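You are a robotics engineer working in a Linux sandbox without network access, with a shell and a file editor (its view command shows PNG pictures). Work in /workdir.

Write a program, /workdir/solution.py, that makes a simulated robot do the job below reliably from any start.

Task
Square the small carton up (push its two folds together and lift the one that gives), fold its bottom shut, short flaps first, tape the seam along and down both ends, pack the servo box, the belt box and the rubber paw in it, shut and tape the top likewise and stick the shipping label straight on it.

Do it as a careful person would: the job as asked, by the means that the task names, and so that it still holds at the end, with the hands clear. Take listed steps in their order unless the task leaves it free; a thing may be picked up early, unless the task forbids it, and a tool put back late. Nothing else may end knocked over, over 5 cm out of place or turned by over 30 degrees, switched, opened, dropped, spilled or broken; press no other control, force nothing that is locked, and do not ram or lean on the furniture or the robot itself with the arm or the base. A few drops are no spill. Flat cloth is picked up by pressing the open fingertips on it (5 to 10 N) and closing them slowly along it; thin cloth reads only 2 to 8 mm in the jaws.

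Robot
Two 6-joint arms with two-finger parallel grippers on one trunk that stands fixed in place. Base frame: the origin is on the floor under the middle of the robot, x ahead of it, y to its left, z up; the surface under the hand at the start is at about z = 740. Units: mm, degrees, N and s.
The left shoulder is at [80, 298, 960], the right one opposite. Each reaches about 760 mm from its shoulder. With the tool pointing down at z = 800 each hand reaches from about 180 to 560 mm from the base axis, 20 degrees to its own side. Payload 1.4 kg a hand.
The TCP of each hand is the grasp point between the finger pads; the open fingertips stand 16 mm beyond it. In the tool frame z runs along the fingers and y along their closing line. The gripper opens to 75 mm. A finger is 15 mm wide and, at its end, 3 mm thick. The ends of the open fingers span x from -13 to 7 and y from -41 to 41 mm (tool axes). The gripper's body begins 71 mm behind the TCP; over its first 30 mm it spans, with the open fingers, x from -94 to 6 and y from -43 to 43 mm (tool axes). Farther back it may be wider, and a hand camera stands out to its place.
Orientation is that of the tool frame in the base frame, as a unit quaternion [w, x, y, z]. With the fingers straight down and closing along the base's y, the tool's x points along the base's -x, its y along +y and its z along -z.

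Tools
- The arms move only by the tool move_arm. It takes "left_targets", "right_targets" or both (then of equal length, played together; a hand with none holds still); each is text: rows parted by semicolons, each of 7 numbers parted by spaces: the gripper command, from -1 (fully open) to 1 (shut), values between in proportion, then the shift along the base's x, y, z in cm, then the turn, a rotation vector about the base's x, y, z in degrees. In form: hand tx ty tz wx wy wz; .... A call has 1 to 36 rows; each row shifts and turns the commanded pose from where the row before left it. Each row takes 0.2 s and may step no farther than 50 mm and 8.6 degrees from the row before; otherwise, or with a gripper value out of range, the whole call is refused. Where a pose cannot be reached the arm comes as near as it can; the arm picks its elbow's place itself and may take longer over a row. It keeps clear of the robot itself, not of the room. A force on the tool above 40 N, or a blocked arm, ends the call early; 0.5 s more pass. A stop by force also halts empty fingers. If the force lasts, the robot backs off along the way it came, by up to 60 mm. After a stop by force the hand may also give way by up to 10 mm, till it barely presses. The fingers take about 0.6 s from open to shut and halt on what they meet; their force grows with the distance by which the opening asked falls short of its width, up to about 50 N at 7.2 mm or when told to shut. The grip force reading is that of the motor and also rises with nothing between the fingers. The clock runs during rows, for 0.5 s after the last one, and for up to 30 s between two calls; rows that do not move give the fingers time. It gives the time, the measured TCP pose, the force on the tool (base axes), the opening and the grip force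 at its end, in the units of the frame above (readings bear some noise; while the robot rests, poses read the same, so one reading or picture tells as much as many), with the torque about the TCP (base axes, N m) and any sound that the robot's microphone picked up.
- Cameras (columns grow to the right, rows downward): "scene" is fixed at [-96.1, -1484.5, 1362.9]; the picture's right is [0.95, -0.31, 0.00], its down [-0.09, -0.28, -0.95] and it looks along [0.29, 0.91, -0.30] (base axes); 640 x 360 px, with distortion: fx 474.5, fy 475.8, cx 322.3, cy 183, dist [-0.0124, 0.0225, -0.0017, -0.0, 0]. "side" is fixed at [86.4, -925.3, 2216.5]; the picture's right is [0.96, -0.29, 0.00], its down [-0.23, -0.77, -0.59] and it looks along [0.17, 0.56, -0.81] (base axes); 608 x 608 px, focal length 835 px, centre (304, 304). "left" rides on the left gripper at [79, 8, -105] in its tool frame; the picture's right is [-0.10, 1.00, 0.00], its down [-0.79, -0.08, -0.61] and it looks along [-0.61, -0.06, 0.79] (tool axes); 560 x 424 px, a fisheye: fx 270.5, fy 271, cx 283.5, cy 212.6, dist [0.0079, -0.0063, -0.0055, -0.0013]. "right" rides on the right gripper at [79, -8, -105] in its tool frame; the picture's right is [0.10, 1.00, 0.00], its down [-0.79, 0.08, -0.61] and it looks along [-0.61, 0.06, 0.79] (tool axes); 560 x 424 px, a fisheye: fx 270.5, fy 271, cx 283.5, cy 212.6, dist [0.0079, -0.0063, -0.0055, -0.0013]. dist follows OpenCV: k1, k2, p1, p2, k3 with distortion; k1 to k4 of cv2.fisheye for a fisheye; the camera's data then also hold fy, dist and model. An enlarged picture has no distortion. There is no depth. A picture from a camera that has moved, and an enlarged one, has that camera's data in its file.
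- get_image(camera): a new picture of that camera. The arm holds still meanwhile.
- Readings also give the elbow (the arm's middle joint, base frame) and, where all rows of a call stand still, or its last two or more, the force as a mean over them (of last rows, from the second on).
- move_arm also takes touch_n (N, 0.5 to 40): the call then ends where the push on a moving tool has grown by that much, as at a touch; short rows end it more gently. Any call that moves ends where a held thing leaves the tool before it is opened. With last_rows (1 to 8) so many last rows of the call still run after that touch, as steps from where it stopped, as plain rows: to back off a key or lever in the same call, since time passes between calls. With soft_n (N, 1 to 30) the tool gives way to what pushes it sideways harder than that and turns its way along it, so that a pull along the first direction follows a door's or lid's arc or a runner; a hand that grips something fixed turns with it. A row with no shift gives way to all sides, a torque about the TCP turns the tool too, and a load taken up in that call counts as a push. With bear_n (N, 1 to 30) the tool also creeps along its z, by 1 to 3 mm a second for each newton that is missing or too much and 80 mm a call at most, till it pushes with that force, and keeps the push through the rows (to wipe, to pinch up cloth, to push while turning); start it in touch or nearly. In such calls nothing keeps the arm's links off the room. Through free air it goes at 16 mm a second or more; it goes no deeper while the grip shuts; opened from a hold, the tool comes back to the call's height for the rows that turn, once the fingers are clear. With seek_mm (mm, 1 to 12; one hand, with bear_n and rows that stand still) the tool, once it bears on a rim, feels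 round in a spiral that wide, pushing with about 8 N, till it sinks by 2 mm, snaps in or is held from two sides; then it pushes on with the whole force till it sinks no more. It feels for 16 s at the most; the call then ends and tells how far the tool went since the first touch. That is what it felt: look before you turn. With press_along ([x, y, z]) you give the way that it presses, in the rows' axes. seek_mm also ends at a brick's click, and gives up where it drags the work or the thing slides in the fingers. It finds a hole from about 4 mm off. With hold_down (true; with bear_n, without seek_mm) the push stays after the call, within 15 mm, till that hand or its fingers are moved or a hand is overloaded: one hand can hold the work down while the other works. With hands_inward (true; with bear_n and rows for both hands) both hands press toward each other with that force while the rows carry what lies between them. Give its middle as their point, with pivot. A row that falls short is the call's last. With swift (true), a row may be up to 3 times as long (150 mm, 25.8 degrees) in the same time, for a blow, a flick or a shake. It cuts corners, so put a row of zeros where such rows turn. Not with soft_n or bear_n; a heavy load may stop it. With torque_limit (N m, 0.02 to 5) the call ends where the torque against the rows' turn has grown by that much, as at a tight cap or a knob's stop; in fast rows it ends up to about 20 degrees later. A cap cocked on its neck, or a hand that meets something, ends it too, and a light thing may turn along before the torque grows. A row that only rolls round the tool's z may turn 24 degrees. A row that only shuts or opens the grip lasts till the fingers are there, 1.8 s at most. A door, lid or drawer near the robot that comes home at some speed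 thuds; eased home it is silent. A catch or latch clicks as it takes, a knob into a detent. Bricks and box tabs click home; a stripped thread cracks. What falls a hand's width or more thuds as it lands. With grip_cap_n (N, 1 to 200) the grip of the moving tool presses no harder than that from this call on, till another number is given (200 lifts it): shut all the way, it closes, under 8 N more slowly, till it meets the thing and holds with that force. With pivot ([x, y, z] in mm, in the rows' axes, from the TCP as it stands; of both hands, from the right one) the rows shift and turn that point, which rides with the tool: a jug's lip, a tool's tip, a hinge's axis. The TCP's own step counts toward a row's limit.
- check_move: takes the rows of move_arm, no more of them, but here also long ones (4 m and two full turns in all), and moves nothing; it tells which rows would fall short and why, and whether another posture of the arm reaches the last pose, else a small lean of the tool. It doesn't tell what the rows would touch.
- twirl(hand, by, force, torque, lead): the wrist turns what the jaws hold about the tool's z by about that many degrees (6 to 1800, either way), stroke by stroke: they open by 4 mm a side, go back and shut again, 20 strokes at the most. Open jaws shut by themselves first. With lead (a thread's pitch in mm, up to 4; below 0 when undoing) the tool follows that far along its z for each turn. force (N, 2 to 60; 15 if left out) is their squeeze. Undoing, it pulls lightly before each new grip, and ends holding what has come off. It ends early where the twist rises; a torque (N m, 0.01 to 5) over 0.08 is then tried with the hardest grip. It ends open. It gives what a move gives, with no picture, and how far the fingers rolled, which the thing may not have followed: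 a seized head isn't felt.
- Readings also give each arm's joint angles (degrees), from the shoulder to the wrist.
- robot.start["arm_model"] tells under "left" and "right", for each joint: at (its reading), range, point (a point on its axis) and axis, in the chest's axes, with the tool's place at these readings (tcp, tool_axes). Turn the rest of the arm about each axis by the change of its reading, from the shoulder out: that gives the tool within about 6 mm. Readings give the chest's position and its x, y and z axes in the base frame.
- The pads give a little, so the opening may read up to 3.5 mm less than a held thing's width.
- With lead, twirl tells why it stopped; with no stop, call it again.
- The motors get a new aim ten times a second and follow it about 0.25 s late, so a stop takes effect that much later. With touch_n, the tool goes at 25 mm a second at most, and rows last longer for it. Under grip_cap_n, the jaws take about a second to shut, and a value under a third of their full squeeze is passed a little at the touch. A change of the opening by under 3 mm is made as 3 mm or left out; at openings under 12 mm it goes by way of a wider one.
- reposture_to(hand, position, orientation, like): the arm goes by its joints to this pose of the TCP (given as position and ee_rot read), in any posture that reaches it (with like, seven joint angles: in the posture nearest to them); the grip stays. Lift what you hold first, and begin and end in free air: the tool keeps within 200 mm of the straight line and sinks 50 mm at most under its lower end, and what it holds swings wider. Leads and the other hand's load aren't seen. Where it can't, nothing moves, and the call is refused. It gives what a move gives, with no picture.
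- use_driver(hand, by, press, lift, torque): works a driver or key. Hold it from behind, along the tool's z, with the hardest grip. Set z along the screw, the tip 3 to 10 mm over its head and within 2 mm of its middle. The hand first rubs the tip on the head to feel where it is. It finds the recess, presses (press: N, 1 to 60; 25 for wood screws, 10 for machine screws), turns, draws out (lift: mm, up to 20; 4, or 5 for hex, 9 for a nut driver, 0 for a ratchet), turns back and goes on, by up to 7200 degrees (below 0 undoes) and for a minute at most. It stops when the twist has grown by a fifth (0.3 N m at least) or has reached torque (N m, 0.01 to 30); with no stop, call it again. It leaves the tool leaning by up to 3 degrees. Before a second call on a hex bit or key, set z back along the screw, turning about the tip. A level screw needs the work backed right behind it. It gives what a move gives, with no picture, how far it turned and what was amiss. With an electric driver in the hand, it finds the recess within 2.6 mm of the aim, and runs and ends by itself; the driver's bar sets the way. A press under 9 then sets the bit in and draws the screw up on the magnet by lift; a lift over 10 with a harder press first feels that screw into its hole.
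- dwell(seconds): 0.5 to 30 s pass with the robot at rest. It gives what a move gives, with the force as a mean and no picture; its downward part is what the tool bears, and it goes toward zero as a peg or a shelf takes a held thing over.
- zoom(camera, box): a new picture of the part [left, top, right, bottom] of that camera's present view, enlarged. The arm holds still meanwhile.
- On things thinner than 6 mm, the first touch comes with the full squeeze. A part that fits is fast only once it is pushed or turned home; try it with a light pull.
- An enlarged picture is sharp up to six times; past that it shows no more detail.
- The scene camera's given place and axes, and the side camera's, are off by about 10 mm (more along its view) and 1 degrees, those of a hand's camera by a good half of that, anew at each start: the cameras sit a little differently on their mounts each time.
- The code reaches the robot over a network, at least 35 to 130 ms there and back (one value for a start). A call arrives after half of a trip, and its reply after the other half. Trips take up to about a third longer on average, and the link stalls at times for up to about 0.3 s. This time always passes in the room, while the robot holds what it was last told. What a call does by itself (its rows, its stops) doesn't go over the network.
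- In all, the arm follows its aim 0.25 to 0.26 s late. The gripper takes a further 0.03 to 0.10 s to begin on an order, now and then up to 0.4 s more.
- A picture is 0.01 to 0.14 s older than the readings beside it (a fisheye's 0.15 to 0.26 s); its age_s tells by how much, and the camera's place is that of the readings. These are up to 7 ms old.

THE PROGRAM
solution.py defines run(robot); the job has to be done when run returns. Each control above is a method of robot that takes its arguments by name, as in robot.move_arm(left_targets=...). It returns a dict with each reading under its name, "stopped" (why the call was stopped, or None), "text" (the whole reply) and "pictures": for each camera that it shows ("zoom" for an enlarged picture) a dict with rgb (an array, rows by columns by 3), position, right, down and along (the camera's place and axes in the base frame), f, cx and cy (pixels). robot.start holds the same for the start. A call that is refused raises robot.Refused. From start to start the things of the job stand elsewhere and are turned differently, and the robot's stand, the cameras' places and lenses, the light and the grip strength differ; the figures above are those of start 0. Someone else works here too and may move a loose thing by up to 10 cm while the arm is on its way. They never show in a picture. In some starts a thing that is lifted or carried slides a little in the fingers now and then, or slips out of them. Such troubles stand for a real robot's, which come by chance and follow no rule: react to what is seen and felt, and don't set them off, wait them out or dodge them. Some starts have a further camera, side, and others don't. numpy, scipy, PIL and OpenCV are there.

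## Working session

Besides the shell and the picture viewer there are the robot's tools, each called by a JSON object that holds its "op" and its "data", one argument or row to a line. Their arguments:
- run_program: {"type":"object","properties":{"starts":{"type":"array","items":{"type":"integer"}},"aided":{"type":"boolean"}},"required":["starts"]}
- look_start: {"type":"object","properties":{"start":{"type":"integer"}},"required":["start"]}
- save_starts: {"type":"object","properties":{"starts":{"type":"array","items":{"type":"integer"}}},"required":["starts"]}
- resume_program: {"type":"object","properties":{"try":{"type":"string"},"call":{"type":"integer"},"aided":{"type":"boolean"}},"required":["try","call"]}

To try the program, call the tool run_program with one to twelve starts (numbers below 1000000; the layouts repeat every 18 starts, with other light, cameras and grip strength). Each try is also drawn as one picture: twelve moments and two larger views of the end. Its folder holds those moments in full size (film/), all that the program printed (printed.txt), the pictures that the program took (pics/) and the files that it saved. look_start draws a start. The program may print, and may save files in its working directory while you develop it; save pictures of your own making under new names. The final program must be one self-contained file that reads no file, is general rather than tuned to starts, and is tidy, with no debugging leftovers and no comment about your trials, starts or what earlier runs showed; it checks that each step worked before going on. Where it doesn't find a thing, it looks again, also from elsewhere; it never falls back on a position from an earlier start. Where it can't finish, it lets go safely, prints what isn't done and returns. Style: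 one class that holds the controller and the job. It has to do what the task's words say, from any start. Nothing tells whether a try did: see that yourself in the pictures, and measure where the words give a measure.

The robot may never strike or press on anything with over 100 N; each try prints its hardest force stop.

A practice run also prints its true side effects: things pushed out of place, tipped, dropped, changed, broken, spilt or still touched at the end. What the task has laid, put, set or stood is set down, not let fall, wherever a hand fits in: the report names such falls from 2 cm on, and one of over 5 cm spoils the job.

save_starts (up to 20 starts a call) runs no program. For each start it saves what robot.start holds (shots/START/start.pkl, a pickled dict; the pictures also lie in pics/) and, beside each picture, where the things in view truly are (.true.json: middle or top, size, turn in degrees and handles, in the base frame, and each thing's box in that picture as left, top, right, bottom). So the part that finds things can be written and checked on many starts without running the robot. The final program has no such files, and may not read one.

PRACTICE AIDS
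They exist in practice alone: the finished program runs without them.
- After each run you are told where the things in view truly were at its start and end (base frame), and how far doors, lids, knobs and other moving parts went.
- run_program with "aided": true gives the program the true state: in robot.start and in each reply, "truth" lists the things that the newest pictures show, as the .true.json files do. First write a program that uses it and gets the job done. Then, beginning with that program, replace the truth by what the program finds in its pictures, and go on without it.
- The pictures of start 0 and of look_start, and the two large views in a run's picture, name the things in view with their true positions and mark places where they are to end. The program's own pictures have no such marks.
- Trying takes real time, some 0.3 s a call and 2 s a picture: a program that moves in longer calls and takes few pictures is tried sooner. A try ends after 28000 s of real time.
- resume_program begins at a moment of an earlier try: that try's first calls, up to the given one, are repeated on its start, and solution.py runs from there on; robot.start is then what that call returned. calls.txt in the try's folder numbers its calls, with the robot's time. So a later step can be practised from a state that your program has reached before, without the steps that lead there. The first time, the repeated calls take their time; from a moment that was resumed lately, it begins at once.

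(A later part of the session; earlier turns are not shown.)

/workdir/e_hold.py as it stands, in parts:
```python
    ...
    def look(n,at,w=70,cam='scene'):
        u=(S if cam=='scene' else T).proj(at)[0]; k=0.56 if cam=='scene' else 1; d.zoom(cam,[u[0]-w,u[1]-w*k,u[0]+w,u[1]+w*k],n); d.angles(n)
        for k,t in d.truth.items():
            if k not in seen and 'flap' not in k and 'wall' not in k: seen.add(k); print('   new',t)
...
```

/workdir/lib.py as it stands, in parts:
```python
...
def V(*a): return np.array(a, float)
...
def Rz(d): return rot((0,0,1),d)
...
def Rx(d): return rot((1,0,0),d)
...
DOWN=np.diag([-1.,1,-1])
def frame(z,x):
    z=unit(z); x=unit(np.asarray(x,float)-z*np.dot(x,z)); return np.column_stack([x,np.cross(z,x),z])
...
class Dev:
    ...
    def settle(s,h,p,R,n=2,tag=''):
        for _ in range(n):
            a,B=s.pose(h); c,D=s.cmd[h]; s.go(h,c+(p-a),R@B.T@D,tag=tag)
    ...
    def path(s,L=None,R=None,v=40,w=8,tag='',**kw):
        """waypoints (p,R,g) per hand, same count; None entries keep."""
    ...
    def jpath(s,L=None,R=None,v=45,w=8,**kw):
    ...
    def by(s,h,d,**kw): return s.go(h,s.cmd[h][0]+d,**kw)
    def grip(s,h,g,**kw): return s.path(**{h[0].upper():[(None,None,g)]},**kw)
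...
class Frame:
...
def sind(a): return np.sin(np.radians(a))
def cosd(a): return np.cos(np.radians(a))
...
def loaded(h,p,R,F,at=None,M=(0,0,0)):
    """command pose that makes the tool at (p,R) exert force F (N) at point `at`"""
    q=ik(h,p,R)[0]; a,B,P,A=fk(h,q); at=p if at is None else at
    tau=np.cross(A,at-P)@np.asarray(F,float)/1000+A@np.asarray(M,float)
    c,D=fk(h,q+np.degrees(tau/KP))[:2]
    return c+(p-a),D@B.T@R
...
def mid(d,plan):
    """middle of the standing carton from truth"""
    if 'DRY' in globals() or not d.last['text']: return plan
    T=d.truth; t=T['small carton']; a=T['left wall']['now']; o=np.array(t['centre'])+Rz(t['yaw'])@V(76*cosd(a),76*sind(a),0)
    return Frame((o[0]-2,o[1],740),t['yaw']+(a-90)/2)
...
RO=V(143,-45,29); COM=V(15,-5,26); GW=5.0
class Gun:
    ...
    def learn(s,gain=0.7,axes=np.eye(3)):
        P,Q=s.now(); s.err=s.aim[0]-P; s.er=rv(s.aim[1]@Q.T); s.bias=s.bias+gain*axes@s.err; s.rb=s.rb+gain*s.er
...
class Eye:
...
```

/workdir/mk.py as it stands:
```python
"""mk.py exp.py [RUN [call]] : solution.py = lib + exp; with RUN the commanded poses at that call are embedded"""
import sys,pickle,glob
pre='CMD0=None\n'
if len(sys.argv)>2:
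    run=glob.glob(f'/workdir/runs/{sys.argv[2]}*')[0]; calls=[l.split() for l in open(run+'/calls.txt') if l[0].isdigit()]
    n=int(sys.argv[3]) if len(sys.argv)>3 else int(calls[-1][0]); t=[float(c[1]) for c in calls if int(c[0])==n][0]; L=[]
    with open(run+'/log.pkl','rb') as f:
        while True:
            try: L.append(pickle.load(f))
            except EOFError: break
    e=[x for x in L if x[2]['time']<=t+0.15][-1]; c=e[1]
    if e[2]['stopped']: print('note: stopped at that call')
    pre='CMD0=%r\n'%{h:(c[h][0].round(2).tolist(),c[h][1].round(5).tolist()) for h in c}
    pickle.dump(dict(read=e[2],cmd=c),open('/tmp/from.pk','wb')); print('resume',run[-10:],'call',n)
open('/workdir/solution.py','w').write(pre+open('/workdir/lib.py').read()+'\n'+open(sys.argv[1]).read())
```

View /workdir/v/a.png

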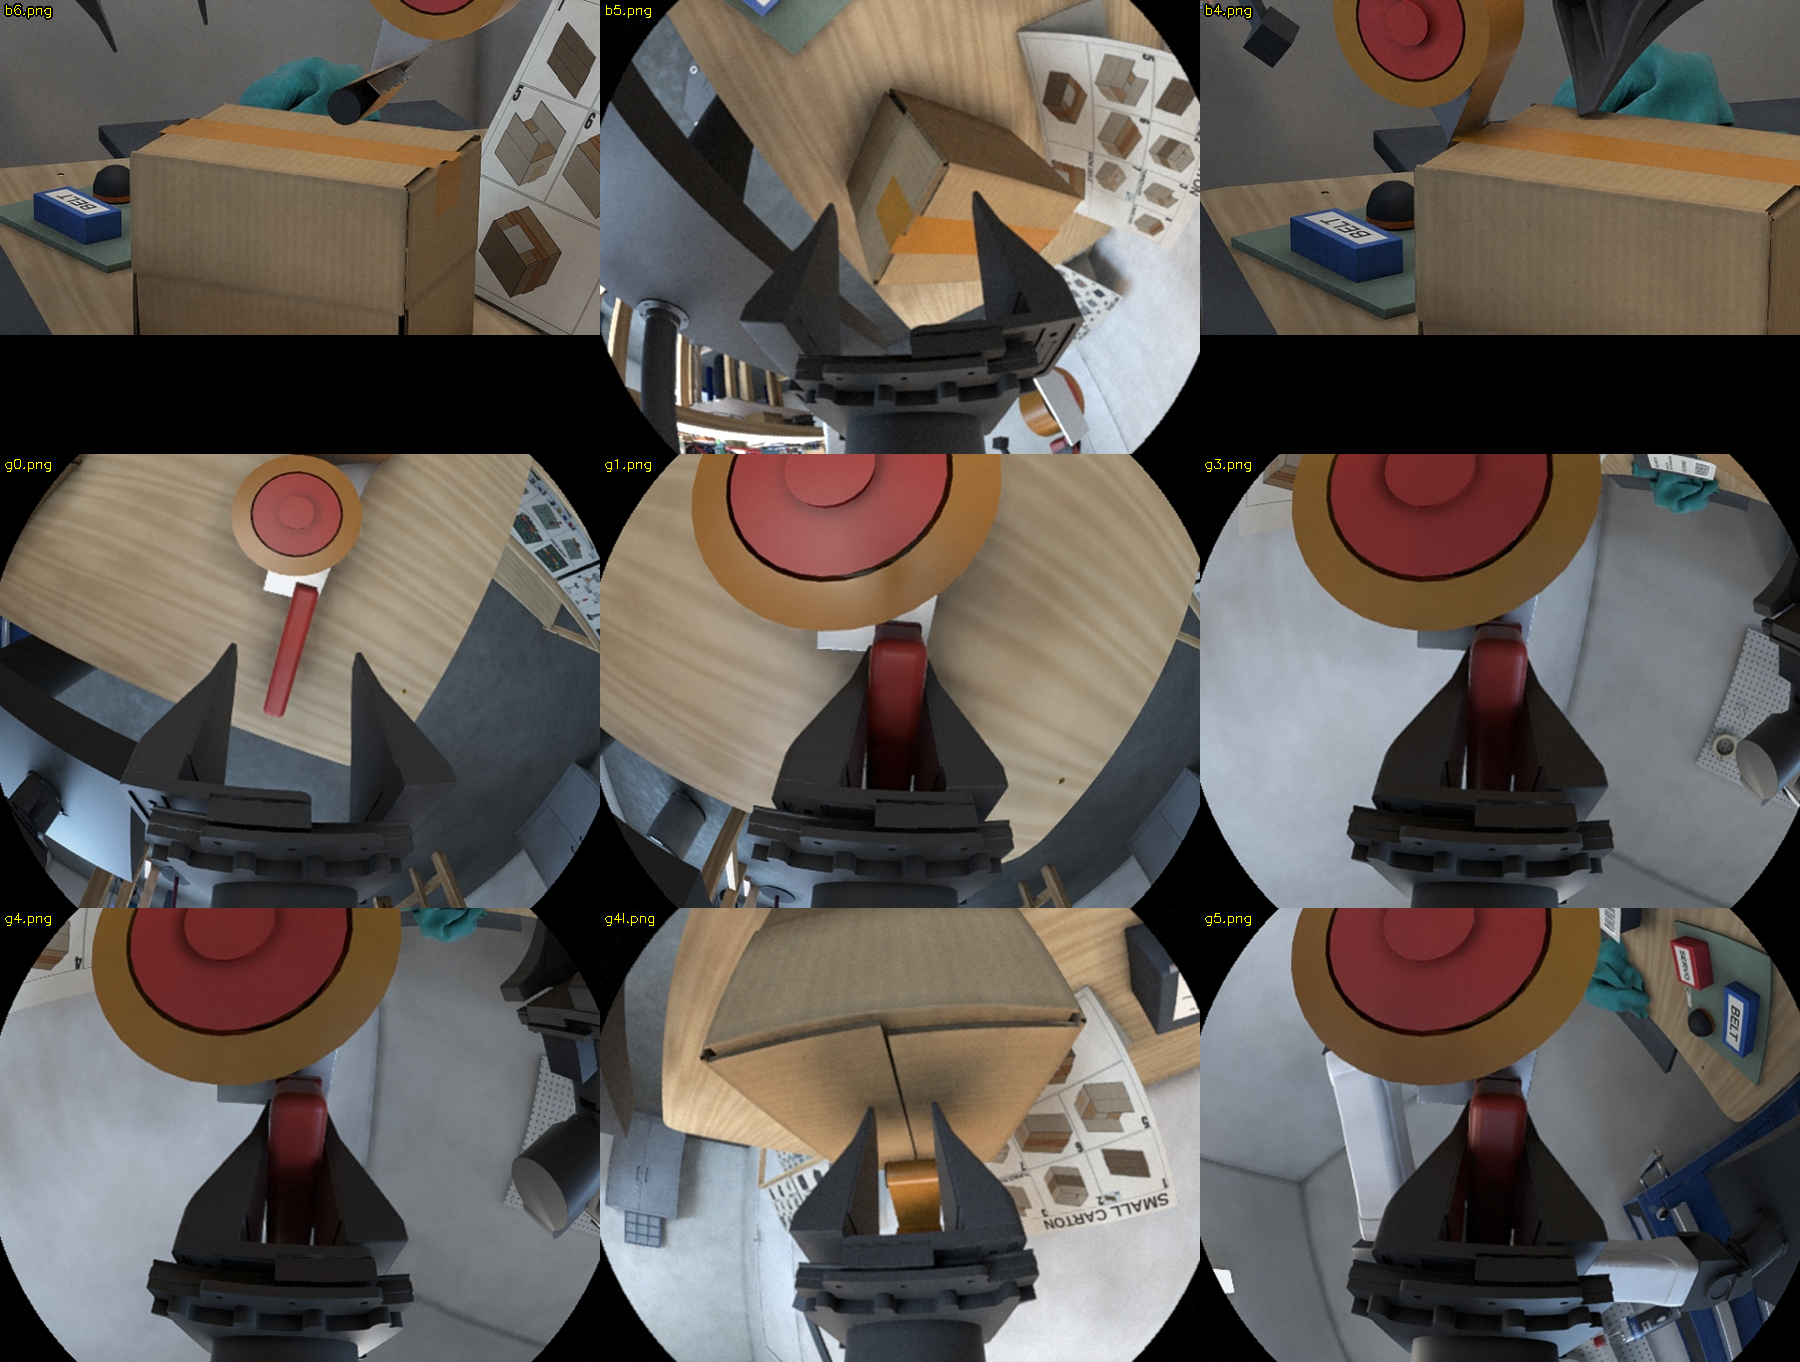

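```bash
cd /workdir
cat >> lib.py <<'E'

def vblock(B,h,tilt=32,swing=0):
    sg=1 if h=='left' else -1
    R=B.R@Rx(swing)@frame(V(sg*sind(tilt),0,-cosd(tilt)),V(0,-1,0)); return R,V(0,-37.5*np.sign(R[:,1]@B.d(sg,0,0)),16)
def tipover(d,B,look,shift=150,N=5):
    G={h:vblock(B,h,32,{'left':10,'right':35}[h]) for h in ('left','right')}; bias={h:np.zeros(3) for h in G}; aim={}
    def wp(h,th,back=0,gap=0,up=0,N=0):
        sg=1 if h=='left' else -1; R,off=G[h]; P=aim[h]=B.p(-sg*(113.5+gap),77-back,up)+B.R@Rx(-th)@V(0,-134,157)
        return (*loaded(h,P+bias[h]-R@off,R,B.d(sg*N,0,0.7*(N>0)),P),-1)
    def go(*a,gain=0.5,v=12,**k):
        d.path(L=[wp('left',*a,**k)],R=[wp('right',*a,**k)],v=v); o=''
        for h in G:
            p,R=d.pose(h); e=aim[h]-p-R@G[h][1]; o+=f" {np.round(B.R.T@e).astype(int)} F{np.round(B.R.T@d.last[h+'_wrist_force']).astype(int)}"
            if k.get('N'): e-=B.d(1,0,0)*(e@B.d(1,0,0))
            bias[h]+=gain*e
        print('   ',a,o,d.last.get('heard') or '')
    d.jpath(L=[wp('left',0,gap=20,up=50)],R=[wp('right',0,gap=20,up=50)])
    go(0,gap=15,gain=0.7); go(0,gap=6); go(0,N=N,v=5); look('f0')
    go(10,N=N); go(10,shift/2,N=N); go(10,shift,N=N); look('f1')
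    for th in (25,40,55,70,82,90):
        go(th,shift,N=N,up=-3 if th<80 else 0)
        if th in (40,70): look(f'f{th}')
    go(90,shift,gap=15,gain=0); d.path(L=[wp('left',90,shift,gap=20,up=60)],R=[wp('right',90,shift,gap=20,up=60)],v=20); look('f90')
def standup(d,c,phi,foot,W,look,e=32):
    pp=V(111,-106,-22)
    def pose(c,phi,th,back=0,up=0,e=e):
        B=Rz(phi)@Rx(-th); c=V(c[0],c[1],740+foot*sind(th)+78.5*cosd(th)+up); R=B@frame(V(0,cosd(e),-sind(e)),V(0,-cosd(90-e),-sind(90-e)))
        return c+B@pp-back*R[:,2],R
    p,R=pose(c,phi,0,45)
    d.jpath(R=[(p+V(0,0,100),R,0)]); d.go('right',p,R); d.settle('right',p,R,1); off=d.cmd['right'][0]-p
    def go(*W,**kw): d.path(R=[(w[0]+off,w[1]) for w in W],**kw)
    go(pose(c,phi,0),v=12,w=5); d.grip('right',1,tag='grip'); look('r0'); m=V(W.o[0]-10,W.o[1]-15)
    go(pose(c,phi-5,15,0,10),pose((c+m)/2,(phi-135)/2+5,45,0,22),pose(m,-110,70,0,22),pose(m,-132,90,0,22),v=12,w=5); look('r1')
    go(pose(m,-132,90,0,2),v=5); d.grip('right',0.6); go(pose(m,-132,90,0,2,-15),w=6); look('r2'); d.grip('right',1,tag='grip')
    go(pose(m,-132,90,0,16,-15),pose(W.o,-88,90,0,16,-15),pose(W.o,-44,90,0,16,-15),v=15,w=5); go(pose(W.o,-44,90,0,2,-15),v=5); d.grip('right',0.2); go(pose(W.o,-44,90,50,2,-15),v=15); look('r3')
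E
cat > e.py <<'E'
def run(robot):
    d=Dev(robot); look=Eye(d); lk=lambda n: look(n,V(415,-60,850),110); B=mid(d,Frame((406,-68,740),-42)); G=Frame((400,-502,740),8); g=Gun(d,x=-42)
    G1=Frame(G.p(*g.GP)-Rz(18)@g.GP,18)
    d.jpath(R=[g.wp(G1.p(*RO+V(0,0,130)),G1.R)],v=30,w=5); d.path(R=[g.wp(G1.p(*RO+V(0,0,25)),G1.R)],v=15); g.learn(0.8); d.path(R=[g.wp(G1.p(*RO+V(0,0,4)),G1.R),g.wp(G1.p(*RO),G1.R,w=0)],v=5)
    d.grip('right',-1); d.by('right',V(-30,0,120)); lk('a0')
    tipover(d,B,lk)
    d.jpath(L=[(V(330,250,950),DOWN)])
    t=d.truth['small carton']; c=V(t['centre'][0]-2,t['centre'][1])
    if not d.last['text']: c=B.p(0,77-150+125,0)[:2]; t={'yaw':-42,'centre':[0,0,892]}
    if abs(t['centre'][2]-892)<6: standup(d,c,t['yaw'],52,Frame((410,-60,740),-44),lk)
E
python3 mk.py e.py 050 && python3 dry.py 0 050_start0/b6.pkl -g
```

```text
resume 050_start0 call 197
DRY FAIL RuntimeError('unreachable  right row 1/4 p=[529.9 -90.1 926.7] q=[ 13.1  69.7  13.8  88.4  44.6 -41.5] m=-23.8')
   461 tipover(d,B,lk)
   442 go(90,shift,gap=15,gain=0); d.path(L=[wp('left',90,shift,gap=20,up=60)],R=[wp('right',90,shift,gap=20,up=60)],v=20); look('f90')
   94 if m<-0.5: raise RuntimeError(f'unreachable {tag} {h} row {j}/{N} p={p} q={q} m={m:.1f}')
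call: armgap lowL lowR marginL marginR beam
0: 311 182 182 36 28 65 | 1: 357 182 155 36 5 65 | 2: 361 182 48 36 5 65 | 3: 362 182 -7 36 5 65 | 4: 362 182 -8 36 5 65 | 5: 362 182 21 36 6 65 | 6: 135 182 117 19 6 65 | 7: 125 161 156 19 9 65 | 8: 107 161 156 19 20 65 | 9: 53 164 156 19 17 65 | 10: 49 182 165 20 14 65 | 11: 48 182 177 12 11 65 | 12: 47 182 176 2 4 65 | 13: 48 182 180 3 4 65 | 14: 48 182 182 10 6 65 | 15: 47 182 182 18 8 65 | 16: 45 182 177 26 11 65 | 17: 44 161 155 33 14 65 | 18: 42 141 135 38 15 65 | 19: 57 115 131 40 11 65
```

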